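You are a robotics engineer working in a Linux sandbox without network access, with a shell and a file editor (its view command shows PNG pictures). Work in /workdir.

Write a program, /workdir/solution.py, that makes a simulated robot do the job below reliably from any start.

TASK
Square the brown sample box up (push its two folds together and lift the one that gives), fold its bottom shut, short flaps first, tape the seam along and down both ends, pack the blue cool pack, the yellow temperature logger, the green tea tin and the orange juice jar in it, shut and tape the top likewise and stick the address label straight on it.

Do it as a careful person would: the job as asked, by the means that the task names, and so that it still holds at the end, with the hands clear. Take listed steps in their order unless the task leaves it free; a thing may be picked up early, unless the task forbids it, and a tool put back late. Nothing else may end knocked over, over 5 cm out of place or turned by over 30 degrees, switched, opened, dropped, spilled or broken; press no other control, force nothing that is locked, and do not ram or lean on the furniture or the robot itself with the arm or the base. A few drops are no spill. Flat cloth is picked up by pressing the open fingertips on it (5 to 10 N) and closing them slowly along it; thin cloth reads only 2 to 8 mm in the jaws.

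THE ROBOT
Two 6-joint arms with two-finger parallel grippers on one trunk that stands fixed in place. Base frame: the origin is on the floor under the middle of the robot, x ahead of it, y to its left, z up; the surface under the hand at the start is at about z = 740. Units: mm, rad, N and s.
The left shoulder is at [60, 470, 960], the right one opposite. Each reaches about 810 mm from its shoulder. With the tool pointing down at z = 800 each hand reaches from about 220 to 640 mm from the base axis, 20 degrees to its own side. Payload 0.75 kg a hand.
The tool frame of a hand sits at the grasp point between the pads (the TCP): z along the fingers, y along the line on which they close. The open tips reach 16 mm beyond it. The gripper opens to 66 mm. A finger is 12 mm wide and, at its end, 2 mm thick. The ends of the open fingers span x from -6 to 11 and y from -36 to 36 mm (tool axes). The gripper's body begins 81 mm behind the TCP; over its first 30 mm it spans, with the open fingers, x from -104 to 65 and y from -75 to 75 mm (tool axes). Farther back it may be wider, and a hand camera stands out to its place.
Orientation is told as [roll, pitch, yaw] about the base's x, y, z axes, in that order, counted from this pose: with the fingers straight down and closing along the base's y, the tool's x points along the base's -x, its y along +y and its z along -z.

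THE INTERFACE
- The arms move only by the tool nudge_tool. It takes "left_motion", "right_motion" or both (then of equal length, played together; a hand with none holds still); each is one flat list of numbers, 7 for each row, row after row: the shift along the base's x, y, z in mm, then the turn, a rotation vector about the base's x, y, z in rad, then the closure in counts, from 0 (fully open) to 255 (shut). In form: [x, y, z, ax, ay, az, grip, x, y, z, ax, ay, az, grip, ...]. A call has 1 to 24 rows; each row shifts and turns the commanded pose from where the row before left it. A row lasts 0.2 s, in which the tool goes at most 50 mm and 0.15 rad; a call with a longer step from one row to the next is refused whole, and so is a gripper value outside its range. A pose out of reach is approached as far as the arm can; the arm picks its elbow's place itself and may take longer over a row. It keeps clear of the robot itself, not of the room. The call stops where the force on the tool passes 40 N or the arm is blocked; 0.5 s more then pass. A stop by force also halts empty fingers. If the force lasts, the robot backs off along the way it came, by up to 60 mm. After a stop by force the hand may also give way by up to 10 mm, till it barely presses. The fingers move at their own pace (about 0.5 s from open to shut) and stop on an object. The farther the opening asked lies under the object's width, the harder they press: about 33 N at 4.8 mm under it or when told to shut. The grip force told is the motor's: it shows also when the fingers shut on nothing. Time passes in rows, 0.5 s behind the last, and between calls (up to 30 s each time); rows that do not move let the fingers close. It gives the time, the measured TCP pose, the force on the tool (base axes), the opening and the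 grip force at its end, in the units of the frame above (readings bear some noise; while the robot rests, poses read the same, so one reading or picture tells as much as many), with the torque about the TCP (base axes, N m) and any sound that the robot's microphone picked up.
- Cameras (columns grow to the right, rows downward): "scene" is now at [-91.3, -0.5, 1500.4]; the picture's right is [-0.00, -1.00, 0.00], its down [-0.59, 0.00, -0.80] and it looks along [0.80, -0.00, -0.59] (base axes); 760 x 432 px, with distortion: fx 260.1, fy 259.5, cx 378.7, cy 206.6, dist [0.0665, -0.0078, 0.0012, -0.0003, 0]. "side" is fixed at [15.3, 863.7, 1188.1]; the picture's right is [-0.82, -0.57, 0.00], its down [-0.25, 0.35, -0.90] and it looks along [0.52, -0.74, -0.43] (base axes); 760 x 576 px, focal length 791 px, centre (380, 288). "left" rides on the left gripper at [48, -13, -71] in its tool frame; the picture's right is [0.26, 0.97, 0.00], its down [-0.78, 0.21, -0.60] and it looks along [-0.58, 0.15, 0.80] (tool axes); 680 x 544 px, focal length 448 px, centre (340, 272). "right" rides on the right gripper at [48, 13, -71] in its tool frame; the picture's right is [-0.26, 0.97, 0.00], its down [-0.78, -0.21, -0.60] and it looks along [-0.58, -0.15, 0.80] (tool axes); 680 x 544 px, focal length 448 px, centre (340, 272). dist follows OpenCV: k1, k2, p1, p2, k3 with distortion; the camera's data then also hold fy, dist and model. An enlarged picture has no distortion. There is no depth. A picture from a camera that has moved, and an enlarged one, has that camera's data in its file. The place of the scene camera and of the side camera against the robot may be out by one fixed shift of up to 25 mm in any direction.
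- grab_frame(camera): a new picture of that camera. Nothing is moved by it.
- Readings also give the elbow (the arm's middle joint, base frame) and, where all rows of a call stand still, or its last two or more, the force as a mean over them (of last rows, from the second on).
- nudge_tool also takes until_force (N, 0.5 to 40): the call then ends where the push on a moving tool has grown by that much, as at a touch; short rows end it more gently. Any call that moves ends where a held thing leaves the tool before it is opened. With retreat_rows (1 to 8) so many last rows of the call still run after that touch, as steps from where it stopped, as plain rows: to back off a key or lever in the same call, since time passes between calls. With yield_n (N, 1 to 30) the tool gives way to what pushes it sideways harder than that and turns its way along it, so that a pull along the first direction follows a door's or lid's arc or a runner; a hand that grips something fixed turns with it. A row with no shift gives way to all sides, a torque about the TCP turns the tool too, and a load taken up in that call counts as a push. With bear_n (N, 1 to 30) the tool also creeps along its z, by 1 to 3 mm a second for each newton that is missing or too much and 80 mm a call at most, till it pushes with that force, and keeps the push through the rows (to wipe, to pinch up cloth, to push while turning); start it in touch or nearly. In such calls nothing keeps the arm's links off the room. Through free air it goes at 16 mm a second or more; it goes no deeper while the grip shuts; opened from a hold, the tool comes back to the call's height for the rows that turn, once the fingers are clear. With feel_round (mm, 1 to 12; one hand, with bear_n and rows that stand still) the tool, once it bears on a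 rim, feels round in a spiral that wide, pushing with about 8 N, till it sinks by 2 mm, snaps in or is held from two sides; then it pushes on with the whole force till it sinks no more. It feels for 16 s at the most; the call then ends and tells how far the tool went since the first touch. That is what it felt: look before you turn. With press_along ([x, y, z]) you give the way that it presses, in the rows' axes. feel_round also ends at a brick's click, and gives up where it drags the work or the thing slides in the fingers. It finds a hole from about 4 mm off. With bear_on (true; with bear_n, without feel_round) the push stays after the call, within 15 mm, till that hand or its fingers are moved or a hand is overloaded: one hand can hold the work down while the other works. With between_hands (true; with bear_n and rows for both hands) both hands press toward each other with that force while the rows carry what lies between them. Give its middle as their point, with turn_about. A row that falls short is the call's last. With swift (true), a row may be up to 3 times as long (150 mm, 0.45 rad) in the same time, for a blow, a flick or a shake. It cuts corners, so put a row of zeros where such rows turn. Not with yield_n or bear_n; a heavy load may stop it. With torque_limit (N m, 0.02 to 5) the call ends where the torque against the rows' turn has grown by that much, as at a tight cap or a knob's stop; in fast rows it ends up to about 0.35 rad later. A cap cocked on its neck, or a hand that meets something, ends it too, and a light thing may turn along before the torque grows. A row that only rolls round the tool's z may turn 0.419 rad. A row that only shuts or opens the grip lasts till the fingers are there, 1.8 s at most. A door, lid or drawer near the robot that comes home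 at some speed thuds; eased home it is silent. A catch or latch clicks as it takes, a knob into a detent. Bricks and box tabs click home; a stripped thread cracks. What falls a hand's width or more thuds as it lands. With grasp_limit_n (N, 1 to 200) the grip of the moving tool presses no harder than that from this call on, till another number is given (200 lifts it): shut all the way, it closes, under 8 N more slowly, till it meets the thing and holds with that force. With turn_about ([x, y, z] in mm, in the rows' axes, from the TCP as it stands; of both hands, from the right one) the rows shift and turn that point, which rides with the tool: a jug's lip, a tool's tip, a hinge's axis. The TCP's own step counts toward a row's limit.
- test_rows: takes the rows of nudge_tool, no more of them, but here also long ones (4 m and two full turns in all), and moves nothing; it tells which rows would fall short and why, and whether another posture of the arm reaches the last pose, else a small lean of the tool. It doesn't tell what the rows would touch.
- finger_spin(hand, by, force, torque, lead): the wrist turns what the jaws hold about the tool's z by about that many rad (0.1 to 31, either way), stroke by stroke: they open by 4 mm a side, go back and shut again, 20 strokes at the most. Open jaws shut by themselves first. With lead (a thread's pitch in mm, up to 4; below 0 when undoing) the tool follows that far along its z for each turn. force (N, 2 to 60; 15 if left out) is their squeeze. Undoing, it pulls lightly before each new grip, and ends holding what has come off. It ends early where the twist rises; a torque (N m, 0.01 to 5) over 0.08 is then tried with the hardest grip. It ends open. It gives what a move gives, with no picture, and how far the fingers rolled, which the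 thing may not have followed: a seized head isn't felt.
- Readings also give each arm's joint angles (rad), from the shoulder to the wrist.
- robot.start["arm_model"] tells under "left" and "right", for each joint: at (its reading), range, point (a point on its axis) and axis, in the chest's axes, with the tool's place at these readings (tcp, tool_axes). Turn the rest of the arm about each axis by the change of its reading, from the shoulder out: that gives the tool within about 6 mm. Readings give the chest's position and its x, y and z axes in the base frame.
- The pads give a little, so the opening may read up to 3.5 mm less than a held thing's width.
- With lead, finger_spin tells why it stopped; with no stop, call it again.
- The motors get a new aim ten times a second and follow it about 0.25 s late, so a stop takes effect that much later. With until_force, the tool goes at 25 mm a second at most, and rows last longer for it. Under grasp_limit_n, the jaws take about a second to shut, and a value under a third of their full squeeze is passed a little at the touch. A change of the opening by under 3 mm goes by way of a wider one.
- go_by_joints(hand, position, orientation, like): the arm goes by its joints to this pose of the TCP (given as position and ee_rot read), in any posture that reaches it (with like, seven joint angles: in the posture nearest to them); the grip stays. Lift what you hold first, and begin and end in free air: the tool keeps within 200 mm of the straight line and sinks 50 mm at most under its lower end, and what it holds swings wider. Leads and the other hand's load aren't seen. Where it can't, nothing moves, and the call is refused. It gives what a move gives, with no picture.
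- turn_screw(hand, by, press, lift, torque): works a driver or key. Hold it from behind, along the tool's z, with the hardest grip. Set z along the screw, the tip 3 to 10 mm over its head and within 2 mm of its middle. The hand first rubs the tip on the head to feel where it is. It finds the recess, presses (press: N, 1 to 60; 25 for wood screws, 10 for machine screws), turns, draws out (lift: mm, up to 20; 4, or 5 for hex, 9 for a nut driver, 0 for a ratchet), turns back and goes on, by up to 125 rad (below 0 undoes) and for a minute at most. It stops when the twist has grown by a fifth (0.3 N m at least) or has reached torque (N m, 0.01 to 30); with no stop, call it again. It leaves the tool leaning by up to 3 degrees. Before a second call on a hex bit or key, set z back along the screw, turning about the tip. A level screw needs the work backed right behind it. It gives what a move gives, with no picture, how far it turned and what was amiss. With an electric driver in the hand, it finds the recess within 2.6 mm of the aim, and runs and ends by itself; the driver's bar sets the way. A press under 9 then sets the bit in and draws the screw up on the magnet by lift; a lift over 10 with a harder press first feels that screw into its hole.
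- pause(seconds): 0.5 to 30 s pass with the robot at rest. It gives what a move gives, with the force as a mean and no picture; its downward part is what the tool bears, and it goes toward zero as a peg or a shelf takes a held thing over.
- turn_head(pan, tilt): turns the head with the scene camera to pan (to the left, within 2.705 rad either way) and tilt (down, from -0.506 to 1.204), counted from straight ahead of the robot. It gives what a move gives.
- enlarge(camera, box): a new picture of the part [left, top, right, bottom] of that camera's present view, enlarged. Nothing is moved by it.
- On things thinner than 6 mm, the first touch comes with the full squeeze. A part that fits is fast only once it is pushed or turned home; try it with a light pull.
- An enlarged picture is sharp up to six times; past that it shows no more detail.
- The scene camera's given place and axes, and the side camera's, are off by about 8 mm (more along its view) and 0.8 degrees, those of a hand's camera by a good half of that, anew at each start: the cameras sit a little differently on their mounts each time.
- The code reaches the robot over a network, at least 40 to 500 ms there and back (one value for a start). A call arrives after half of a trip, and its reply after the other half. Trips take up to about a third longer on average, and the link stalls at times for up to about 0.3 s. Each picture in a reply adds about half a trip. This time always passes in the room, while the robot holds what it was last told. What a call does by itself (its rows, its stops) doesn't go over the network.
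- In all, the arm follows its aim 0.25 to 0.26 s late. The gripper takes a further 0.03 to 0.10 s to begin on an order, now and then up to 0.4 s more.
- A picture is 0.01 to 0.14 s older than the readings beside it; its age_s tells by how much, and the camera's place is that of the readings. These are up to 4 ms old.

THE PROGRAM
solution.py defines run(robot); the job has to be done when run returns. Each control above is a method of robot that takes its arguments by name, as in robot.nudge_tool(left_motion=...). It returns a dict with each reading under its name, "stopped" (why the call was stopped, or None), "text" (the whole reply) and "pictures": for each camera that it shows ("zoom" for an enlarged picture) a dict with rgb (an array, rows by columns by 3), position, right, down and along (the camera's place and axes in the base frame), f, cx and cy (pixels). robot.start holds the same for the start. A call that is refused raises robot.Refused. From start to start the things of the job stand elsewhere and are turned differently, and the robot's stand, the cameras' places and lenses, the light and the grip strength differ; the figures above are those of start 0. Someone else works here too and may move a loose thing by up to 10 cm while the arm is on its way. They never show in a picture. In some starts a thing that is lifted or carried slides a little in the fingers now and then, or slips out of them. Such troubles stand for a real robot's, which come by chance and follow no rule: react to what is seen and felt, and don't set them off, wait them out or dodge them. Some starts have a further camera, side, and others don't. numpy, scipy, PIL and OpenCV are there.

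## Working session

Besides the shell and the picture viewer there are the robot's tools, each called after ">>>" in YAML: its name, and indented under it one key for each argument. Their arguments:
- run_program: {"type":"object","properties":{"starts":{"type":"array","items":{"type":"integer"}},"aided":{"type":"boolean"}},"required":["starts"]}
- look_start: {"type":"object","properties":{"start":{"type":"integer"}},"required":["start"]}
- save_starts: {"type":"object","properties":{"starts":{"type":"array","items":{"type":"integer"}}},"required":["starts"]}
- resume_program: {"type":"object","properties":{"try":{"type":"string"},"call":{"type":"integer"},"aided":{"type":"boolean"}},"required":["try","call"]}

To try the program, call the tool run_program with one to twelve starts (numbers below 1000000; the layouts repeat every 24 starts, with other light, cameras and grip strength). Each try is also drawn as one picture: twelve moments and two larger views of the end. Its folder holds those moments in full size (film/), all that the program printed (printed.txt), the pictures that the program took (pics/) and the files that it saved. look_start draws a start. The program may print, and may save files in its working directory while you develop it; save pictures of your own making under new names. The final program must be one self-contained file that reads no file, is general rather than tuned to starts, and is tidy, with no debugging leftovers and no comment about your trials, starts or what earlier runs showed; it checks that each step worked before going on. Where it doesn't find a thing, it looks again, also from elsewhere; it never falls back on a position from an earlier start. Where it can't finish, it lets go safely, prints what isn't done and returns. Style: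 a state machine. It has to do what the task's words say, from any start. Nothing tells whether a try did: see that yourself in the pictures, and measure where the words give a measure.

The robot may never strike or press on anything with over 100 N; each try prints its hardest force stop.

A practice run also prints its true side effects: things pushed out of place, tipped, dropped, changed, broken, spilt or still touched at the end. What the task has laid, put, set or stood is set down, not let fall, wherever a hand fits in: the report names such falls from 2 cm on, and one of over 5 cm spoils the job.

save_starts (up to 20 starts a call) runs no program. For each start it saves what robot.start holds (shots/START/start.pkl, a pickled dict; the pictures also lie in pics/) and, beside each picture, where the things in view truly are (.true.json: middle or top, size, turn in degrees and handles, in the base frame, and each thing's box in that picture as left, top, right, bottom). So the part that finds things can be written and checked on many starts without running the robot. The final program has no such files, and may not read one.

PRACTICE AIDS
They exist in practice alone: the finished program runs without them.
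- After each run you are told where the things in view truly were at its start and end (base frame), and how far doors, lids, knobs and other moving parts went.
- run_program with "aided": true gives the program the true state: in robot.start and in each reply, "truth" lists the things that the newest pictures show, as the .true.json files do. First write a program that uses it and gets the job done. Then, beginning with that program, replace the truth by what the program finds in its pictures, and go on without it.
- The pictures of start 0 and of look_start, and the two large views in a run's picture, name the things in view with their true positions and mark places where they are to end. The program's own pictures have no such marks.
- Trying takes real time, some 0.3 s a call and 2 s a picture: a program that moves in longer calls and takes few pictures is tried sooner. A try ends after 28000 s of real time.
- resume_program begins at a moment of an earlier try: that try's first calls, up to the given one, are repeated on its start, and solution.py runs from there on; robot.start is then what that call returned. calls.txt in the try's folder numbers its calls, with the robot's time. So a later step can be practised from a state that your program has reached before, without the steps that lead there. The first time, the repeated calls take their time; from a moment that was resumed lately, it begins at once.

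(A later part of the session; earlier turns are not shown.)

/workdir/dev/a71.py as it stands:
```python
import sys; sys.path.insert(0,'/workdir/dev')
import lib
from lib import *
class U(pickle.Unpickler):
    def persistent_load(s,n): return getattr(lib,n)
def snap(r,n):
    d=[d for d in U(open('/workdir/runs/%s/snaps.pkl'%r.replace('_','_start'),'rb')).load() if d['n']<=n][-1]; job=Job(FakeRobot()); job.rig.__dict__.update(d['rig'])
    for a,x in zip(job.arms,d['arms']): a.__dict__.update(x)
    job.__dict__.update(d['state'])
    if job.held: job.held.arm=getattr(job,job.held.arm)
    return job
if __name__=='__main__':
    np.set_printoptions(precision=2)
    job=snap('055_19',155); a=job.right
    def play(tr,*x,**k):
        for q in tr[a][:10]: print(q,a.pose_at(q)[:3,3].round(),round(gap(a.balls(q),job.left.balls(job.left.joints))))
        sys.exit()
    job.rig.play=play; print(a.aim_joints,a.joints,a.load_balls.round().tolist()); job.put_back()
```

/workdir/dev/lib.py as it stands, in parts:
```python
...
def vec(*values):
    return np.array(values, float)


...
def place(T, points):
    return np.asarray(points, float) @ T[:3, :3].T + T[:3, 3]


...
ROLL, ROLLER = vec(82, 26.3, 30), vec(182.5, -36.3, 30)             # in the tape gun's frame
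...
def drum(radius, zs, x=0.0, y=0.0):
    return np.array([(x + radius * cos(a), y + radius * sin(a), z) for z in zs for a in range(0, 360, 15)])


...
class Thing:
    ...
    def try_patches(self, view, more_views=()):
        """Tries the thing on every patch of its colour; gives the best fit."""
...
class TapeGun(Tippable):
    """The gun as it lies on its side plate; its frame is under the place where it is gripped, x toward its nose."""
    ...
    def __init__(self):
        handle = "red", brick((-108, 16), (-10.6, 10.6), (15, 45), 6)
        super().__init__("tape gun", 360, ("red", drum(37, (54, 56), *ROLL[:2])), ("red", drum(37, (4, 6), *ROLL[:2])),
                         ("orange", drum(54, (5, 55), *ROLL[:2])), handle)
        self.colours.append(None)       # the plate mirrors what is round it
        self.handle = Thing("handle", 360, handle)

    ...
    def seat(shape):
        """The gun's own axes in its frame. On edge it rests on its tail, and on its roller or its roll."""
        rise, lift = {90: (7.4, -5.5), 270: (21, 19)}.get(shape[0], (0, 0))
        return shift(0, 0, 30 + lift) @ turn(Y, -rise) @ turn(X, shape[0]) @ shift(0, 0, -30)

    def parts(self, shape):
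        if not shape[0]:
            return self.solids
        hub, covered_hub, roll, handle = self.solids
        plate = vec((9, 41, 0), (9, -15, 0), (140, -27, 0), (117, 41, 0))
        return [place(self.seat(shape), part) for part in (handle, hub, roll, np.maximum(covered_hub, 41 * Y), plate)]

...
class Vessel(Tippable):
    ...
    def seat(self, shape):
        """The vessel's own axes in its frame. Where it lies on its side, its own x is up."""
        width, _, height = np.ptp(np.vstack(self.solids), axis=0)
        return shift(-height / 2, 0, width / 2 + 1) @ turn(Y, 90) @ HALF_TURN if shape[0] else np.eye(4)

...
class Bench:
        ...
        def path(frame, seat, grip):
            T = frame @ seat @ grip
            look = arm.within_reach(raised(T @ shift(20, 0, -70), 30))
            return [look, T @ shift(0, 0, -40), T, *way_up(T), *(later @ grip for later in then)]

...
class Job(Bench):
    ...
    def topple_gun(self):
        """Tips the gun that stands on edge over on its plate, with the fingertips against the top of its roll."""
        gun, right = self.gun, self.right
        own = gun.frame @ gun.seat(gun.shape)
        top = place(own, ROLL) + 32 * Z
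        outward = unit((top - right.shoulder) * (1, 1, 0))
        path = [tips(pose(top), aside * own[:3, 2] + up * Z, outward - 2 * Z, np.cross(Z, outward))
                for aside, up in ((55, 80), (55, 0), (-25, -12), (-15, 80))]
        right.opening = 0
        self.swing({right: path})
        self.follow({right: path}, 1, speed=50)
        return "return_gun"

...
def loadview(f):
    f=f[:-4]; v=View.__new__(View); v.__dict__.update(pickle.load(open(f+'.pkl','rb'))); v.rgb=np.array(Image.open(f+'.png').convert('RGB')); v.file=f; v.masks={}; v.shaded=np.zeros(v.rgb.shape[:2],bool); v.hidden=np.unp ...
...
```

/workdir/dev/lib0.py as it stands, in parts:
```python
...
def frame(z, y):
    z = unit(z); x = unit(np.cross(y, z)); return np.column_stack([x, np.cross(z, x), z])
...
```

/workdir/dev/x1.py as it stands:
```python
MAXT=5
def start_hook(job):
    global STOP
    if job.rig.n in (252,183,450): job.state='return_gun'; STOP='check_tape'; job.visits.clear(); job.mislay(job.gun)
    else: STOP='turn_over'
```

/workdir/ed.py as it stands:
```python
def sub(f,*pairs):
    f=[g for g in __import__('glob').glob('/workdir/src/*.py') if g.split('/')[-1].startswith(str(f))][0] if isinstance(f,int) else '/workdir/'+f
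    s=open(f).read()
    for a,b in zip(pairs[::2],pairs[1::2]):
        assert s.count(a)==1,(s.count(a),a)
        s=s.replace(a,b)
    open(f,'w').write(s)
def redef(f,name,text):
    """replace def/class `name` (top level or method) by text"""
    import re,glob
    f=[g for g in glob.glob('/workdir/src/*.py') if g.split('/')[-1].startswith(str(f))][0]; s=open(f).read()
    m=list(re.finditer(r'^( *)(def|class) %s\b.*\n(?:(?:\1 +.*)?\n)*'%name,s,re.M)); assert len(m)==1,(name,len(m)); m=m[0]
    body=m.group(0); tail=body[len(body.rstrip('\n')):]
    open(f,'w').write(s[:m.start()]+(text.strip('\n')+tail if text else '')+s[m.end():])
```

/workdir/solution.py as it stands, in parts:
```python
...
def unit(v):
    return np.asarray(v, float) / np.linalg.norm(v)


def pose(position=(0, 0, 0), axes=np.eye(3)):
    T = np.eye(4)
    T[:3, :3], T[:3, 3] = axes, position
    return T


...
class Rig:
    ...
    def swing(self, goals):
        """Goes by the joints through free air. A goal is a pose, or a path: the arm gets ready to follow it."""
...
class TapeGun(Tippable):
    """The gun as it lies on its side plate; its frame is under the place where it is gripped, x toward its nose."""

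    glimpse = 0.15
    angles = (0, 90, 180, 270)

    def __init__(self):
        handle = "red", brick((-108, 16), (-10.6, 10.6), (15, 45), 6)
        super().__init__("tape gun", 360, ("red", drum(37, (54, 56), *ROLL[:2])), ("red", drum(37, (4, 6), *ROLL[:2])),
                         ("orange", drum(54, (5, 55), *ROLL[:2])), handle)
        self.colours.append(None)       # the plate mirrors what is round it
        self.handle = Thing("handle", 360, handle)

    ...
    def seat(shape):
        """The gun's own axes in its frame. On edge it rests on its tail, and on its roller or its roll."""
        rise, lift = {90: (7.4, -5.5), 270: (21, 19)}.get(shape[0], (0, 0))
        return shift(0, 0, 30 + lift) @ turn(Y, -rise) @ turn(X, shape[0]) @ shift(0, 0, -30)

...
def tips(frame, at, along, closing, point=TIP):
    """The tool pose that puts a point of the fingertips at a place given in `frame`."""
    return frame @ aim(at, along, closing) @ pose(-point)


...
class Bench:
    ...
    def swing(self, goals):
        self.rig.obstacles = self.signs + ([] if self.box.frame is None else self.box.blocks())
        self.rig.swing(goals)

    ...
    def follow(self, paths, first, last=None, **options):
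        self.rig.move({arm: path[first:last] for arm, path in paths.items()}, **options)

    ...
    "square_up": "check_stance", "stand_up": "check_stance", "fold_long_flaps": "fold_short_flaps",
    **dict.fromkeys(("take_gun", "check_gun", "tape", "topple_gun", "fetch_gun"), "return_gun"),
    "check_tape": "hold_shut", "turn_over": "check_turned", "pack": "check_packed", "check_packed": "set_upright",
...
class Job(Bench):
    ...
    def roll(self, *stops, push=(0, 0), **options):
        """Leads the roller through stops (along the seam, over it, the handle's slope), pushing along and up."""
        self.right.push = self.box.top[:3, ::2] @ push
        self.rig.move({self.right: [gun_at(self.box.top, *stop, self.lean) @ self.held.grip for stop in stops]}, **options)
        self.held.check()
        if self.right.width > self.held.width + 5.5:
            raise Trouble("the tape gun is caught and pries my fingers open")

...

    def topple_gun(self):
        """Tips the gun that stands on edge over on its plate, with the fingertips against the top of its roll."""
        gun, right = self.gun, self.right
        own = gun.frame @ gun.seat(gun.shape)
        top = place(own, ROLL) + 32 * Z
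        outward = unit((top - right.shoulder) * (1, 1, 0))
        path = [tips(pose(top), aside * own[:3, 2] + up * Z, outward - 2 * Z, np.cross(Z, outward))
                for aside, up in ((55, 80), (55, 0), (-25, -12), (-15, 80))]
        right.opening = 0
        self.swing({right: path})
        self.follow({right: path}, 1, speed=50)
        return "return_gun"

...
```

View /workdir/runs/077_start138/film.png

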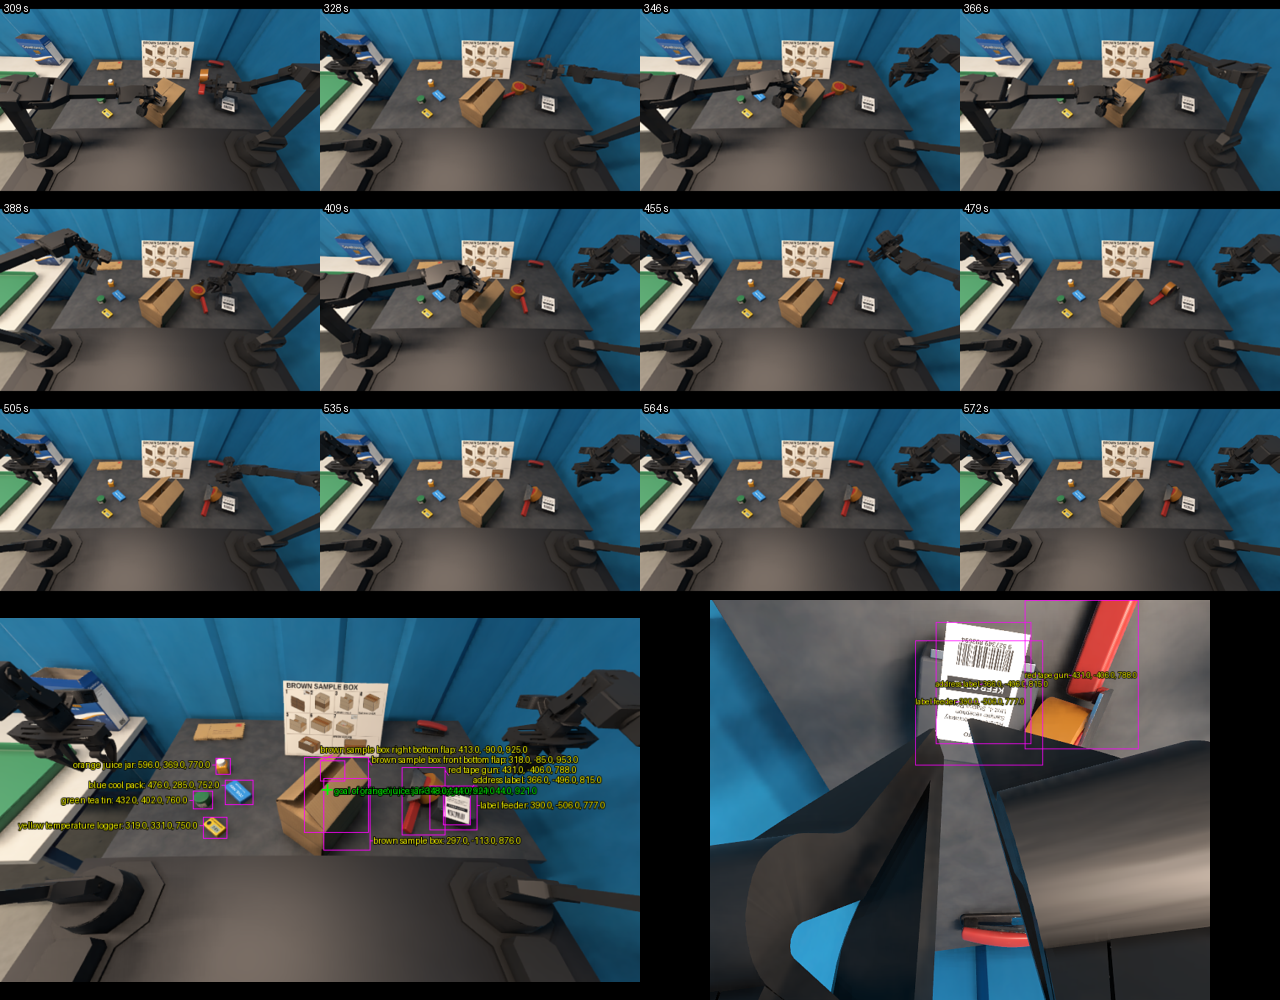

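```bash
cd /workdir && python3 - <<'E'
from ed import *
sub(50,'''("red", drum(37, (4, 6), *ROLL[:2])),
                         ("orange", drum(54, (5, 55), *ROLL[:2])), handle)''','''("orange", drum(54, (5, 55), *ROLL[:2])),
                         ("red", drum(37, (4, 6), *ROLL[:2])), handle)''',
'hub, covered_hub, roll, handle = self.solids','hub, roll, covered_hub, handle = self.solids',
'''        return [place(self.seat(shape), part) for part in (handle, hub, roll, np.maximum(covered_hub, 41 * Y), plate)]''',
'''        flat_parts = () if shape[0] % 180 else (hub, np.maximum(covered_hub, 41 * Y), plate)
        return [place(self.seat(shape), part) for part in (handle, roll, *flat_parts)]''')
sub(60,'((55, 80), (55, 0), (-25, -12), (-15, 80))','((55, 80), (55, -14), (-25, 26), (-15, 80))')
E
./b dev/job.py dev/x1.py; cat > dev/a100.py <<'E'
import sys; sys.path.insert(0,'/workdir/dev')
from a71 import *
g=TapeGun(); g.astray=True
for f in sorted(glob.glob('/workdir/runs/077_start138/views/02[5-7]*head.png'))+['/workdir/runs/073_start140/views/0463_head.png']:
    v=loadview(f); o=[]
    for s in g.angles:
        g.shape=vec(s); o.append('%.2f'%g.try_patches(v,())[0])
    print(f[-13:],o)
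E
python3 dev/a100.py
```

```text
0254_head.png ['0.07', '0.57', '0.24', '0.71']
0255_head.png ['0.08', '0.62', '0.24', '0.66']
0256_head.png ['0.05', '0.57', '0.22', '0.65']
0257_head.png ['0.08', '0.69', '0.24', '0.68']
0264_head.png ['0.10', '0.59', '0.25', '0.49']
0265_head.png ['0.08', '0.59', '0.23', '0.46']
0272_head.png ['0.08', '0.34', '0.23', '0.44']
0273_head.png ['0.08', '0.37', '0.23', '0.49']
0463_head.png ['0.37', '0.25', '0.82', '0.25']
```

```bash
cd /workdir && python3 - <<'E'
from ed import *
sub(50,'angles = (0, 90, 180, 270)','angles = (0, 90, 124, 180)','{90: (7.4, -5.5), 270: (21, 19)}','{90: (7.4, -5.5), 124: (6.3, -1)}',
"On edge it rests on its tail, and on its roller or its roll.","On edge it rests on its tail and its roller, and may lean on its roll.")
redef(60,'topple_gun','''    def topple_gun(self):
        """Tips the gun that stands on edge over on its plate, with a rising stroke against the top of its roll."""
        gun, right = self.gun, self.right
        top = place(gun.frame @ gun.seat(gun.shape), ROLL) + 32 * Z
        outward = unit((top - right.shoulder) * (1, 1, 0))
        path = [tips(pose(top), gun.frame[:3, 1:3] @ way, outward - 2 * Z, np.cross(Z, outward))
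                for way in ((-65, 80), (-65, -19), (25, 26), (15, 80))]
        right.opening = 0
        self.swing({right: path})
        self.follow({right: path}, 1, speed=50)
        return "return_gun"
''')
E
./b dev/job.py dev/x1.py; python3 dev/a100.py; grep -n -A14 "def topple_gun" solution.py | tail -6
```

```text
0254_head.png ['0.07', '0.57', '0.44', '0.24']
0255_head.png ['0.08', '0.62', '0.43', '0.24']
0256_head.png ['0.05', '0.57', '0.46', '0.22']
0257_head.png ['0.08', '0.69', '0.44', '0.24']
0264_head.png ['0.10', '0.59', '0.43', '0.25']
0265_head.png ['0.08', '0.59', '0.44', '0.23']
0272_head.png ['0.08', '0.34', '0.50', '0.23']
0273_head.png ['0.08', '0.37', '0.67', '0.23']
0463_head.png ['0.37', '0.25', '0.31', '0.82']
2061-        self.follow({right: path}, 1, speed=50)
2062-        return "return_gun"
2063-
2064-    def fetch_gun(self):
2065-        """Lifts the gun by its tail till it hangs, whichever side was up, and lays it down over its nose in its place."""
2066-        gun, right = self.gun, self.right
```

>>> resume_program:
  try: "076_start138"
  call: 252
  aided: true

```text
start 138: the program ran to its end; ended at 591 s after 87 calls; force stops 1, the hardest at 46 N; side effects: none; picture: runs/079_start138/film.png
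truly, at the start (base frame, mm): brown sample box middle [362.0, 69.0, 742.0], turned -59.0 degrees; blue cool pack middle [463.0, 279.0, 752.0], turned 38.0 degrees; brown sample box inside top [323.0, 45.0, 828.0], turned -59.0 degrees; yellow temperature logger middle [319.0, 331.0, 750.0], turned 52.0 degrees; green tea tin middle [432.0, 402.0, 760.0], turned -108.0 degrees; orange juice jar middle [596.0, 369.0, 770.0], turned 11.0 degrees; address label middle [366.0, -494.0, 815.0], turned -111.0 degrees; brown sample box back bottom flap middle [369.0, -125.0, 752.0], turned to 0.0 degrees (shut 90.0, open 0.0); brown sample box back wall middle [450.0, -77.0, 752.0], turned to 178.0 degrees (shut 90.0, open 0.0); brown sample box front bottom flap middle [281.0, 20.0, 742.0], turned to 0.0 degrees (shut 90.0, open 0.0); brown sample box left bottom flap middle [267.0, 52.0, 749.0], turned to 0.0 degrees (shut 90.0, open 0.0); brown sample box left wall middle [343.0, 99.0, 749.0], turned to 2.0 degrees (shut 90.0, open 0.0); brown sample box back top flap middle [530.0, -28.0, 752.0], turned to 0.0 degrees (shut 90.0, open 0.0); brown sample box right top flap middle [545.0, -60.0, 745.0], turned to -0.0 degrees (shut 90.0, open 0.0); brown sample box front top flap middle [442.0, 117.0, 742.0], turned to 0.0 degrees (shut 90.0, open 0.0); brown sample box left top flap middle [420.0, 145.0, 749.0], turned to 0.0 degrees (shut 90.0, open 0.0)
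truly, at the end (base frame, mm): brown sample box middle [307.0, -107.0, 876.0], turned -33.0 degrees; blue cool pack middle [476.0, 285.0, 752.0], turned 45.0 degrees; yellow temperature logger middle [319.0, 331.0, 750.0], turned 52.0 degrees; green tea tin middle [432.0, 402.0, 760.0], turned -108.0 degrees; orange juice jar middle [596.0, 369.0, 770.0], turned 11.0 degrees; address label middle [366.0, -494.0, 815.0], turned -111.0 degrees; label feeder middle [390.0, -504.0, 777.0], turned -111.0 degrees; red tape gun middle [477.0, -326.0, 769.0], turned -1.0 degrees; brown sample box front bottom flap middle [326.0, -78.0, 953.0], turned to 53.3 degrees (shut 90.0, open 0.0)
truly, parts that move: brown sample box back bottom flap turns from 90 (shut) to 0 (open) degrees: 0 at the start, 0 to 53.3 on the way, 53 at the end; brown sample box back wall turns from 90 (shut) to 0 (open) degrees: 178 at the start, 90.8 to 178 on the way, 91 at the end; brown sample box front bottom flap turns from 90 (shut) to 0 (open) degrees: 0 at the start, 0 to 74.4 on the way, 53.3 at the end; brown sample box left bottom flap turns from 90 (shut) to 0 (open) degrees: 0 at the start, 0 to 88.2 on the way, 88.2 at the end; brown sample box left wall turns from 90 (shut) to 0 (open) degrees: 2 at the start, 2 to 89.2 on the way, 89.2 at the end; brown sample box back top flap turns from 90 (shut) to 0 (open) degrees: 0 at the start, 0 to 4 on the way, 1.3 at the end; brown sample box right top flap turns from 90 (shut) to 0 (open) degrees: -0 at the start, -0 to 0.1 on the way, 0 at the end; brown sample box front top flap turns from 90 (shut) to 0 (open) degrees: 0 at the start, -7.8 to 0.6 on the way, -1.3 at the end
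294 Trouble in fetch_gun: stopped in row 2 (right hand): the force on the tool passed its limit at 46 N
ended in check_tape bottom call 339
real 103 cpu 16
```

```bash
cd /workdir && cut -c1-170 runs/079_start138/notes.txt | head -60; ./lg 079_138 288 297 | cut -d'|' -f2 | cut -c1-200
```

```text
== return_gun bottom call 252 t 460 cpu 1
  254 see box q 0.78  [348.2 -39.8] 53.9 [90.  54.6 56.4 90.  90. ] br[-84.3   0.1  -1.3] fbf=53 rbf=88
  255 see tape gun q 0.13 LOST [ 426.9 -346.4] -1.8 [0.] true off [59.2 11.2 17. ] [ 72.6  70.1 -11. ] tilt 90
  270 see tape gun q 0.50  [ 488.9 -298.9] -29.6 [124.] true off [  3.9 -15.2  17. ] [  6.8   1.2 -11. ] tilt 90
== topple_gun bottom call 271 t 480 cpu 4
== return_gun bottom call 275 t 490 cpu 5
  277 see box q 0.78  [348.3 -39.8] 53.9 [90.  54.6 56.5 90.  90. ] br[-84.3   0.2  -1.3] fbf=53 rbf=88
  278 see tape gun q 0.57  [ 497.4 -286.1] -21.8 [124.] true off [  4.5 -14.7  17. ] [  7.1   0.6 -11. ] tilt 90
== topple_gun bottom call 279 t 494 cpu 5
== return_gun bottom call 283 t 504 cpu 6
  285 see box q 0.74  [348.6 -39.9] 54.0 [90.  54.8 55.4 90.  90. ] br[-84.4   0.6  -1.3] fbf=53 rbf=88
  286 see tape gun q 0.00 LOST [ 497.4 -286.1] -21.8 [124.] no truth
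  288 see tape gun q 0.78  [ 517.7 -232.4] -20.4 [0.] no truth
== fetch_gun bottom call 289 t 511 cpu 8
  290 see tape gun q 0.78  [ 517.7 -232.4] -20.4 [0.] no truth
  M 290 room tape gun box -21 others 159 ease 0.15
  292 see tape gun q 0.84  [ 518.7 -233.2] -20.2 [0.] true off [0.5 1.8 0. ] [0.6 0.7 0. ] tilt 0
  ! 294 ['stopped in row 2 (right hand): the force on the tool passed its limit at 46 N (the readings are from after the stop); the commanded pose is now the measured one
  T 294 fetch_gun stopped in row 2 (right hand): the force on the tool passed its limit at 46 N (the readings are from after the stop); the commanded pose is now the meas
== return_gun bottom call 298 t 526 cpu 9
  300 see box q 0.77  [355.3 -31.7] 56.9 [90.  54.1 56.8 90.  90. ] br[-84.2   0.9  -1.3] fbf=53
  301 see tape gun q 0.82  [ 517.6 -232.5] -20.3 [0.] no truth
== fetch_gun bottom call 302 t 529 cpu 9
  303 see tape gun q 0.82  [ 517.6 -232.5] -20.3 [0.] no truth
  M 303 room tape gun box -10 others 159 ease 0.14
  306 see tape gun q 0.71  [ 517.1 -232. ] -20.0 [0.] true off [2.5 1.1 0. ] [2.6 0.2 0. ] tilt 0
  M 308 shows the gun 0.06 true off [2.5 1.1 0. ] [2.6 0.2 0. ] tilt 0
  310 see tape gun q 0.74  [ 517.1 -232. ] -20.0 [0.] true off [2.4 1.  0. ] [2.5 0.2 0. ] tilt 0
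  M 310 room tape gun box -10 others 159 ease 0.17
  313 see tape gun q 0.74  [ 517.1 -232. ] -20.0 [0.] true off [2.5 1.  0. ] [2.6 0.2 0. ] tilt 0
  M 315 shows the gun 0.06 true off [2.5 1.  0. ] [2.6 0.2 0. ] tilt 0
  320 see tape gun q 0.82  [ 517.6 -232.5] -20.3 [0.] no truth
  M 320 room tape gun box -10 others 159 ease 0.14
  323 see tape gun q 0.74  [ 517.1 -232.3] -20.3 [0.] true off [2.3 1.6 0. ] [2.5 0.3 0. ] tilt 0
== return_gun bottom call 335 t 583 cpu 15
  338 see box q 0.84  [354.9 -31.3] 56.9 [90.  54.2 56.6 90.  90. ] br[-84.4   0.4  -1.3] fbf=53
 r tip [ 297.1 -490.8 1055.8] off [ 1.1 -0.8  1.8] r[-0.1 -0.3 -0.1] F[4.7 0.5 1.9] w0 q4 1.59
 r tip [ 415.5 -192.6  852.4] off [-0.1  1.8 -1.6] r[ 0.2  0.2 -0.1] F[-5.  -4.4  0.8] w50 q4 1.09
 r tip [ 452.6 -193.7  839.1] off [17.4  8.7 45.1] r[ 3.9 -4.2 -1.9] F[-4.9 -7.6 35.9] w50 q4 0.96
 r tip [ 455.  -193.4  841.1] off [ 0.2 -0.4 -0.3] r[-0.1  0.1 -0.1] F[-0.9 -2.   8.3] w50 q4 0.96
 r tip [ 453.8 -193.9 1006.7] off [-0.9 -0.9 -4.7] r[-0.7  0.4 -0. ] F[-0.2 -0.6 -4.3] w60 q4 1.46
 r tip [ 454.2 -193.6 1007.7] off [-0.5 -0.6 -3.7] r[-0.5  0.3  0. ] F[ 0.3 -0.2 -3.6] w60 q4 1.46
 r tip [ 294.1 -489.7 1050.8] off [-1.9  0.3 -3.2] r[-0.9 -0.1 -0.2] F[5.9 0.1 2. ] w60 q4 1.58
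```

```bash
cd /workdir && ./b dev/job.py && rm -rf src_080 && cp -r src src_080 && ./dry.py 4 2>&1 | tail -3 | cut -c1-200
```

```text
The parcel is done.
ended in done top call 492
dry ok 492 calls 879 s
```

>>> run_program:
  starts: [135,137,144,145,146,147,148,149,150,151,153,154]
  aided: true

```text
start 135: the program ran to its end; ended at 1196 s after 570 calls; force stops 0; side effects: none; picture: runs/080_start135/film.png
truly, at the start (base frame, mm): brown sample box middle [433.0, 134.0, 742.0], turned -78.0 degrees; blue cool pack middle [486.0, 399.0, 752.0], turned -65.0 degrees; brown sample box inside top [389.0, 125.0, 828.0], turned -78.0 degrees; yellow temperature logger middle [694.0, 358.0, 750.0], turned -162.0 degrees; green tea tin middle [391.0, 453.0, 760.0], turned 7.0 degrees; orange juice jar middle [503.0, 521.0, 770.0], turned -28.0 degrees; address label middle [397.0, -408.0, 815.0], turned -114.0 degrees; brown sample box back bottom flap middle [375.0, -52.0, 752.0], turned to 0.0 degrees (shut 90.0, open 0.0); brown sample box back wall middle [467.0, -33.0, 752.0], turned to 178.0 degrees (shut 90.0, open 0.0); brown sample box front bottom flap middle [341.0, 115.0, 742.0], turned to 0.0 degrees (shut 90.0, open 0.0); brown sample box left bottom flap middle [337.0, 150.0, 749.0], turned to 0.0 degrees (shut 90.0, open 0.0); brown sample box back top flap middle [558.0, -14.0, 752.0], turned to 0.0 degrees (shut 90.0, open 0.0); brown sample box left wall middle [426.0, 168.0, 749.0], turned to 2.0 degrees (shut 90.0, open 0.0); brown sample box front top flap middle [525.0, 152.0, 742.0], turned to 0.0 degrees (shut 90.0, open 0.0); brown sample box left top flap middle [514.0, 186.0, 749.0], turned to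 0.0 degrees (shut 90.0, open 0.0); red tape gun middle [547.0, -198.0, 769.0], turned -5.0 degrees
truly, at the end (base frame, mm): brown sample box middle [442.0, 74.0, 792.0], turned -44.0 degrees; blue cool pack middle [379.0, 9.0, 759.0], turned -45.0 degrees; brown sample box inside top [382.0, 12.0, 748.0], turned -44.0 degrees; yellow temperature logger middle [378.0, 5.0, 781.0], turned 132.0 degrees; green tea tin middle [422.0, 55.0, 763.0], turned 165.0 degrees; orange juice jar middle [338.0, -34.0, 774.0], turned 135.0 degrees; address label middle [352.0, -20.0, 845.0], turned -134.0 degrees; label feeder middle [421.0, -419.0, 777.0], turned -115.0 degrees
truly, parts that move: brown sample box back bottom flap turns from 90 (shut) to 0 (open) degrees: 0 at the start, -0.1 to 90.3 on the way, 90 at the end; brown sample box back wall turns from 90 (shut) to 0 (open) degrees: 178 at the start, 45 to 178 on the way, 89.6 at the end; brown sample box front bottom flap turns from 90 (shut) to 0 (open) degrees: 0 at the start, 0 to 90.3 on the way, 90 at the end; brown sample box left bottom flap turns from 90 (shut) to 0 (open) degrees: 0 at the start, 0 to 158.9 on the way, 89.7 at the end; brown sample box back top flap turns from 90 (shut) to 0 (open) degrees: 0 at the start, -72.1 to 90.4 on the way, 90.3 at the end; brown sample box left wall turns from 90 (shut) to 0 (open) degrees: 2 at the start, 2 to 135 on the way, 90.4 at the end; brown sample box front top flap turns from 90 (shut) to 0 (open) degrees: 0 at the start, -72 to 90.3 on the way, 90.2 at the end; brown sample box left top flap turns from 90 (shut) to 0 (open) degrees: 0 at the start, -0.1 to 158.9 on the way, 90 at the end
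hang q 0.86 b 76 askew 0.0
label q 1.0 [0.9 1.  0.1]
The parcel is done.
ended in done top call 570 TQ r tape b near 10.9; r tape t far 10.8; r tape t near 10.3;
real 1629 cpu 40

start 137: the program ran to its end; ended at 1178 s after 663 calls; force stops 1, the hardest at 40 N; side effects: none; picture: runs/080_start137/film.png
truly, at the start (base frame, mm): brown sample box middle [451.0, 75.0, 742.0], turned -95.0 degrees; blue cool pack middle [580.0, 315.0, 752.0], turned 75.0 degrees; brown sample box inside top [407.0, 80.0, 828.0], turned -95.0 degrees; yellow temperature logger middle [391.0, 275.0, 750.0], turned -92.0 degrees; green tea tin middle [412.0, 361.0, 760.0], turned -170.0 degrees; orange juice jar middle [476.0, 283.0, 770.0], turned -148.0 degrees; address label middle [499.0, -523.0, 815.0], turned -94.0 degrees; brown sample box back bottom flap middle [341.0, -85.0, 752.0], turned to 0.0 degrees (shut 90.0, open 0.0); brown sample box back wall middle [435.0, -94.0, 752.0], turned to 178.0 degrees (shut 90.0, open 0.0); brown sample box front bottom flap middle [358.0, 84.0, 742.0], turned to 0.0 degrees (shut 90.0, open 0.0); brown sample box left wall middle [454.0, 110.0, 749.0], turned to 2.0 degrees (shut 90.0, open 0.0); brown sample box left bottom flap middle [365.0, 119.0, 749.0], turned to 0.0 degrees (shut 90.0, open 0.0); brown sample box back top flap middle [528.0, -103.0, 752.0], turned to 0.0 degrees (shut 90.0, open 0.0); brown sample box left top flap middle [544.0, 102.0, 749.0], turned to 0.0 degrees (shut 90.0, open 0.0); red tape gun middle [431.0, -296.0, 769.0], turned 10.0 degrees; brown sample box front top flap middle [544.0, 66.0, 742.0], turned to 0.0 degrees (shut 90.0, open 0.0)
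truly, at the end (base frame, mm): brown sample box middle [412.0, 45.0, 792.0], turned -34.0 degrees; blue cool pack middle [363.0, -33.0, 759.0], turned 146.0 degrees; brown sample box inside top [364.0, -27.0, 748.0], turned -34.0 degrees; yellow temperature logger middle [362.0, -35.0, 781.0], turned -39.0 degrees; green tea tin middle [396.0, 22.0, 763.0], turned -10.0 degrees; orange juice jar middle [326.0, -77.0, 774.0], turned 56.0 degrees; address label middle [336.0, -66.0, 845.0], turned -125.0 degrees; label feeder middle [525.0, -525.0, 777.0], turned -94.0 degrees; red tape gun middle [434.0, -289.0, 769.0], turned 9.0 degrees
truly, parts that move: brown sample box back bottom flap turns from 90 (shut) to 0 (open) degrees: 0 at the start, 0 to 90.3 on the way, 90 at the end; brown sample box back wall turns from 90 (shut) to 0 (open) degrees: 178 at the start, 45 to 178 on the way, 90.1 at the end; brown sample box front bottom flap turns from 90 (shut) to 0 (open) degrees: 0 at the start, 0 to 90.3 on the way, 90 at the end; brown sample box left wall turns from 90 (shut) to 0 (open) degrees: 2 at the start, 2 to 135 on the way, 89.9 at the end; brown sample box left bottom flap turns from 90 (shut) to 0 (open) degrees: 0 at the start, 0 to 158.4 on the way, 89.7 at the end; brown sample box back top flap turns from 90 (shut) to 0 (open) degrees: 0 at the start, -72.2 to 90.3 on the way, 90.3 at the end; brown sample box left top flap turns from 90 (shut) to 0 (open) degrees: 0 at the start, 0 to 158.7 on the way, 90 at the end; brown sample box front top flap turns from 90 (shut) to 0 (open) degrees: 0 at the start, -65.2 to 90.3 on the way, 90.2 at the end
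281 Trouble in pack: a pose was out of reach
291 Trouble in check_packed: the cool pack is not in the box
303 Trouble in pack: a pose was out of reach
305 Trouble in ease_off: a pose was out of reach
315 Trouble in check_packed: the cool pack is not in the box
352 Trouble in pack: stopped in row 8 (left hand): the force on the tool passed its limit at 40 N
354 Trouble in ease_off: a pose was out of reach
364 Trouble in check_packed: the temperature logger is not in the box
549 Trouble in return_gun: stopped in row 13 (right hand): the held thing left the tool
hang q 0.88 b 60 askew -1.6
label q 1.0 [-1.4 -2.3 -0.9]
The parcel is done.
ended in done top call 663
real 1735 cpu 52

start 144: the program ran to its end; ended at 1375 s after 715 calls; force stops 0; side effects: none; picture: runs/080_start144/film.png
truly, at the start (base frame, mm): brown sample box middle [489.0, 138.0, 742.0], turned -100.0 degrees; blue cool pack middle [582.0, 355.0, 752.0], turned 25.0 degrees; brown sample box inside top [445.0, 146.0, 828.0], turned -100.0 degrees; yellow temperature logger middle [520.0, 529.0, 750.0], turned -2.0 degrees; green tea tin middle [444.0, 345.0, 760.0], turned -58.0 degrees; orange juice jar middle [375.0, 510.0, 770.0], turned 165.0 degrees; address label middle [561.0, -421.0, 815.0], turned -66.0 degrees; brown sample box back bottom flap middle [367.0, -13.0, 752.0], turned to 0.0 degrees (shut 90.0, open 0.0); brown sample box right bottom flap middle [364.0, -48.0, 745.0], turned to -0.0 degrees (shut 90.0, open 0.0); brown sample box back wall middle [459.0, -29.0, 752.0], turned to 178.0 degrees (shut 90.0, open 0.0); brown sample box front bottom flap middle [396.0, 155.0, 742.0], turned to 0.0 degrees (shut 90.0, open 0.0); brown sample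 box left bottom flap middle [406.0, 189.0, 749.0], turned to 0.0 degrees (shut 90.0, open 0.0); brown sample box back top flap middle [551.0, -45.0, 752.0], turned to 0.0 degrees (shut 90.0, open 0.0); brown sample box left wall middle [495.0, 173.0, 749.0], turned to 2.0 degrees (shut 90.0, open 0.0); brown sample box front top flap middle [581.0, 122.0, 742.0], turned to 0.0 degrees (shut 90.0, open 0.0); brown sample box left top flap middle [583.0, 157.0, 749.0], turned to 0.0 degrees (shut 90.0, open 0.0)
truly, at the end (base frame, mm): brown sample box middle [455.0, 58.0, 792.0], turned -44.0 degrees; blue cool pack middle [388.0, -8.0, 759.0], turned -46.0 degrees; brown sample box inside top [394.0, -4.0, 748.0], turned -44.0 degrees; yellow temperature logger middle [384.0, -6.0, 781.0], turned -45.0 degrees; green tea tin middle [436.0, 36.0, 763.0], turned 92.0 degrees; orange juice jar middle [350.0, -49.0, 774.0], turned 136.0 degrees; address label middle [362.0, -36.0, 845.0], turned -133.0 degrees; label feeder middle [584.0, -411.0, 777.0], turned -66.0 degrees
truly, parts that move: brown sample box back bottom flap turns from 90 (shut) to 0 (open) degrees: 0 at the start, 0 to 90.3 on the way, 90 at the end; brown sample box right bottom flap turns from 90 (shut) to 0 (open) degrees: -0 at the start, -0 to 158.9 on the way, 89.7 at the end; brown sample box back wall turns from 90 (shut) to 0 (open) degrees: 178 at the start, 45 to 178 on the way, 90.1 at the end; brown sample box front bottom flap turns from 90 (shut) to 0 (open) degrees: 0 at the start, 0 to 90.3 on the way, 90 at the end; brown sample box left bottom flap turns from 90 (shut) to 0 (open) degrees: 0 at the start, 0 to 158.9 on the way, 89.7 at the end; brown sample box back top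 flap turns from 90 (shut) to 0 (open) degrees: 0 at the start, -72 to 90.4 on the way, 90.3 at the end; brown sample box left wall turns from 90 (shut) to 0 (open) degrees: 2 at the start, 2 to 135 on the way, 89.9 at the end; brown sample box front top flap turns from 90 (shut) to 0 (open) degrees: 0 at the start, -70.3 to 90.4 on the way, 90.2 at the end
199 Trouble in check_tape: the seam is not taped
273 Trouble in check_tape: the seam is not taped
hang q 0.83 b 60 askew 0.3
label q 1.0 [-0.6 -0.8  1.1]
The parcel is done.
ended in done top call 715 TQ r square_up l far 10.5; r take_gun b far 11.5; r check_gun b far 10.5; r tape b far 10.3; r tape b near 10.2; r take_gun t far 11.4; r check_gun t far 10.4; r tape t far 11.0; r tape t near 10.3;
real 2107 cpu 43

start 145: the program ran to its end; ended at 1013 s after 570 calls; force stops 1, the hardest at 40 N; side effects: none; picture: runs/080_start145/film.png
truly, at the start (base frame, mm): brown sample box middle [295.0, 137.0, 742.0], turned -67.0 degrees; blue cool pack middle [476.0, 340.0, 752.0], turned -173.0 degrees; brown sample box inside top [254.0, 120.0, 828.0], turned -67.0 degrees; yellow temperature logger middle [331.0, 525.0, 750.0], turned -150.0 degrees; green tea tin middle [317.0, 358.0, 760.0], turned -131.0 degrees; orange juice jar middle [441.0, 497.0, 770.0], turned 161.0 degrees; address label middle [440.0, -403.0, 815.0], turned -92.0 degrees; brown sample box back wall middle [360.0, -20.0, 752.0], turned to 178.0 degrees (shut 90.0, open 0.0); brown sample box back top flap middle [447.0, 16.0, 752.0], turned to 0.0 degrees (shut 90.0, open 0.0); brown sample box back bottom flap middle [274.0, -56.0, 752.0], turned to 0.0 degrees (shut 90.0, open 0.0); brown sample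 box right top flap middle [457.0, -18.0, 745.0], turned to -0.0 degrees (shut 90.0, open 0.0); brown sample box front top flap middle [381.0, 173.0, 742.0], turned to 0.0 degrees (shut 90.0, open 0.0); brown sample box left wall middle [281.0, 169.0, 749.0], turned to 2.0 degrees (shut 90.0, open 0.0); brown sample box front bottom flap middle [208.0, 101.0, 742.0], turned to 0.0 degrees (shut 90.0, open 0.0); brown sample box left top flap middle [364.0, 204.0, 749.0], turned to 0.0 degrees (shut 90.0, open 0.0); brown sample box left bottom flap middle [198.0, 135.0, 749.0], turned to 0.0 degrees (shut 90.0, open 0.0)
truly, at the end (base frame, mm): brown sample box middle [410.0, 123.0, 792.0], turned -43.0 degrees; blue cool pack middle [346.0, 54.0, 759.0], turned 137.0 degrees; brown sample box inside top [351.0, 59.0, 748.0], turned -43.0 degrees; yellow temperature logger middle [345.0, 52.0, 781.0], turned 137.0 degrees; green tea tin middle [393.0, 100.0, 763.0], turned 24.0 degrees; orange juice jar middle [307.0, 14.0, 774.0], turned -43.0 degrees; address label middle [321.0, 25.0, 845.0], turned -133.0 degrees; label feeder middle [466.0, -404.0, 777.0], turned -92.0 degrees; brown sample box left top flap middle [293.0, 113.0, 839.0], turned to 90.0 degrees (shut 90.0, open 0.0); brown sample box left wall middle [262.0, 143.0, 792.0], turned to 90.0 degrees (shut 90.0, open 0.0); red tape gun middle [439.0, -205.0, 769.0], turned 9.0 degrees
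truly, parts that move: brown sample box back wall turns from 90 (shut) to 0 (open) degrees: 178 at the start, 45 to 178 on the way, 90 at the end; brown sample box back top flap turns from 90 (shut) to 0 (open) degrees: 0 at the start, -71.1 to 90.3 on the way, 90.3 at the end; brown sample box back bottom flap turns from 90 (shut) to 0 (open) degrees: 0 at the start, -0.2 to 90.3 on the way, 90 at the end; brown sample box right top flap turns from 90 (shut) to 0 (open) degrees: -0 at the start, -0 to 158.8 on the way, 90 at the end; brown sample box front top flap turns from 90 (shut) to 0 (open) degrees: 0 at the start, -69.7 to 90.3 on the way, 90.2 at the end; brown sample box left wall turns from 90 (shut) to 0 (open) degrees: 2 at the start, 2 to 135 on the way, 90 at the end; brown sample box front bottom flap turns from 90 (shut) to 0 (open) degrees: 0 at the start, 0 to 90.3 on the way, 90 at the end; brown sample box left top flap turns from 90 (shut) to 0 (open) degrees: 0 at the start, 0 to 159.1 on the way, 90 at the end
296 Trouble in pack: stopped in row 5 (left hand): the force on the tool passed its limit at 40 N
306 Trouble in check_packed: the temperature logger is not in the box
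hang q 0.86 b 75 askew 1.3
label q 1.0 [ 1.9 -0.7  0.8]
The parcel is done.
ended in done top call 570 TQ r tape b far 10.3; r tape b near 10.6; r tape t far 11.1; r tape t near 10.8;
real 1442 cpu 39

start 146: the program ran to its end; ended at 1063 s after 590 calls; force stops 0; side effects: none; picture: runs/080_start146/film.png
truly, at the start (base frame, mm): brown sample box middle [485.0, 24.0, 742.0], turned -94.0 degrees; blue cool pack middle [388.0, 289.0, 752.0], turned 22.0 degrees; brown sample box inside top [441.0, 28.0, 828.0], turned -94.0 degrees; yellow temperature logger middle [515.0, 210.0, 750.0], turned -64.0 degrees; green tea tin middle [422.0, 435.0, 760.0], turned -111.0 degrees; orange juice jar middle [593.0, 337.0, 770.0], turned -30.0 degrees; address label middle [394.0, -546.0, 815.0], turned -81.0 degrees; brown sample box back bottom flap middle [378.0, -138.0, 752.0], turned to 0.0 degrees (shut 90.0, open 0.0); brown sample box left bottom flap middle [398.0, 66.0, 749.0], turned to 0.0 degrees (shut 90.0, open 0.0); brown sample box right bottom flap middle [380.0, -173.0, 745.0], turned to -0.0 degrees (shut 90.0, open 0.0); brown sample box front bottom flap middle [391.0, 32.0, 742.0], turned to 0.0 degrees (shut 90.0, open 0.0); brown sample box back wall middle [472.0, -145.0, 752.0], turned to 178.0 degrees (shut 90.0, open 0.0); brown sample box left wall middle [488.0, 59.0, 749.0], turned to 2.0 degrees (shut 90.0, open 0.0); brown sample box left top flap middle [577.0, 53.0, 749.0], turned to 0.0 degrees (shut 90.0, open 0.0); brown sample box back top flap middle [566.0, -152.0, 752.0], turned to 0.0 degrees (shut 90.0, open 0.0); brown sample box front top flap middle [579.0, 17.0, 742.0], turned to 0.0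 degrees (shut 90.0, open 0.0)
truly, at the end (base frame, mm): brown sample box middle [445.0, 37.0, 792.0], turned -35.0 degrees; blue cool pack middle [391.0, -38.0, 759.0], turned 144.0 degrees; brown sample box inside top [395.0, -34.0, 748.0], turned -35.0 degrees; yellow temperature logger middle [390.0, -43.0, 781.0], turned -39.0 degrees; green tea tin middle [427.0, 14.0, 763.0], turned 52.0 degrees; orange juice jar middle [358.0, -85.0, 774.0], turned -125.0 degrees; address label middle [371.0, -70.0, 845.0], turned -124.0 degrees; label feeder middle [420.0, -542.0, 777.0], turned -81.0 degrees; red tape gun middle [486.0, -375.0, 769.0], turned -7.0 degrees
truly, parts that move: brown sample box back bottom flap turns from 90 (shut) to 0 (open) degrees: 0 at the start, 0 to 90.3 on the way, 90 at the end; brown sample box left bottom flap turns from 90 (shut) to 0 (open) degrees: 0 at the start, 0 to 159 on the way, 89.7 at the end; brown sample box right bottom flap turns from 90 (shut) to 0 (open) degrees: -0 at the start, -0 to 158.4 on the way, 89.7 at the end; brown sample box front bottom flap turns from 90 (shut) to 0 (open) degrees: 0 at the start, 0 to 90.3 on the way, 90 at the end; brown sample box back wall turns from 90 (shut) to 0 (open) degrees: 178 at the start, 45 to 178 on the way, 90.1 at the end; brown sample box left wall turns from 90 (shut) to 0 (open) degrees: 2 at the start, 2 to 135 on the way, 89.9 at the end; brown sample box left top flap turns from 90 (shut) to 0 (open) degrees: 0 at the start, 0 to 159.1 on the way, 90 at the end; brown sample box back top flap turns from 90 (shut) to 0 (open) degrees: 0 at the start, -69.5 to 90.4 on the way, 90.3 at the end
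297 Trouble in pack: the temperature logger slipped out of my fingers
298 Trouble in ease_off: stopped in row 1 (left hand): the held thing left the tool
307 Trouble in check_packed: the temperature logger is not in the box
321 Trouble in pack: a pose was out of reach
331 Trouble in check_packed: the temperature logger is not in the box
hang q 0.88 b 60 askew 0.2
label q 1.0 [-0.2  1.9  0.5]
The parcel is done.
ended in done top call 590 TQ r tape t far 10.3; r tape t near 10.3;
real 1492 cpu 40

start 147: the program ran to its end; ended at 1051 s after 542 calls; force stops 0; side effects: none; picture: runs/080_start147/film.png
truly, at the start (base frame, mm): brown sample box middle [415.0, 170.0, 742.0], turned -90.0 degrees; blue cool pack middle [585.0, 454.0, 752.0], turned 176.0 degrees; brown sample box inside top [370.0, 170.0, 828.0], turned -90.0 degrees; yellow temperature logger middle [416.0, 466.0, 750.0], turned -163.0 degrees; green tea tin middle [301.0, 328.0, 760.0], turned 100.0 degrees; orange juice jar middle [407.0, 358.0, 770.0], turned 14.0 degrees; address label middle [410.0, -390.0, 815.0], turned -90.0 degrees; brown sample box back bottom flap middle [321.0, 0.0, 752.0], turned to 0.0 degrees (shut 90.0, open 0.0); brown sample box back wall middle [415.0, 0.0, 752.0], turned to 178.0 degrees (shut 90.0, open 0.0); brown sample box front bottom flap middle [321.0, 170.0, 742.0], turned to 0.0 degrees (shut 90.0, open 0.0); brown sample box left bottom flap middle [325.0, 205.0, 749.0], turned to 0.0 degrees (shut 90.0, open 0.0); brown sample box left wall middle [415.0, 205.0, 749.0], turned to 2.0 degrees (shut 90.0, open 0.0); brown sample box back top flap middle [509.0, 0.0, 752.0], turned to 0.0 degrees (shut 90.0, open 0.0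); brown sample box front top flap middle [509.0, 170.0, 742.0], turned to 0.0 degrees (shut 90.0, open 0.0); brown sample box left top flap middle [505.0, 205.0, 749.0], turned to 0.0 degrees (shut 90.0, open 0.0); red tape gun middle [424.0, -233.0, 769.0], turned 5.0 degrees
truly, at the end (base frame, mm): brown sample box middle [451.0, 89.0, 792.0], turned -43.0 degrees; blue cool pack middle [388.0, 20.0, 759.0], turned 137.0 degrees; brown sample box inside top [392.0, 26.0, 748.0], turned -43.0 degrees; yellow temperature logger middle [386.0, 19.0, 781.0], turned 135.0 degrees; green tea tin middle [433.0, 67.0, 763.0], turned -105.0 degrees; orange juice jar middle [348.0, -20.0, 774.0], turned 136.0 degrees; address label middle [361.0, -6.0, 845.0], turned -131.0 degrees; label feeder middle [436.0, -390.0, 777.0], turned -90.0 degrees; red tape gun middle [423.0, -233.0, 769.0], turned 5.0 degrees
truly, parts that move: brown sample box back bottom flap turns from 90 (shut) to 0 (open) degrees: 0 at the start, 0 to 90.3 on the way, 90 at the end; brown sample box back wall turns from 90 (shut) to 0 (open) degrees: 178 at the start, 45 to 178 on the way, 90.1 at the end; brown sample box front bottom flap turns from 90 (shut) to 0 (open) degrees: 0 at the start, 0 to 90.3 on the way, 90 at the end; brown sample box left bottom flap turns from 90 (shut) to 0 (open) degrees: 0 at the start, 0 to 158.7 on the way, 89.7 at the end; brown sample box left wall turns from 90 (shut) to 0 (open) degrees: 2 at the start, 2 to 135 on the way, 89.9 at the end; brown sample box back top flap turns from 90 (shut) to 0 (open) degrees: 0 at the start, -70.3 to 90.4 on the way, 90.3 at the end; brown sample box front top flap turns from 90 (shut) to 0 (open) degrees: 0 at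 the start, -68.8 to 90.4 on the way, 90.2 at the end; brown sample box left top flap turns from 90 (shut) to 0 (open) degrees: 0 at the start, 0 to 159.1 on the way, 90 at the end
hang q 0.86 b 75 askew 1.7
label q 1.0 [-1.   1.1  2.2]
The parcel is done.
ended in done top call 542 TQ r square_up l far 10.4; r tape b near 10.4; r tape t far 11.4; r tape t near 10.4;
real 1489 cpu 38

start 148: the program ran to its end; ended at 1048 s after 549 calls; force stops 0; side effects: none; picture: runs/080_start148/film.png
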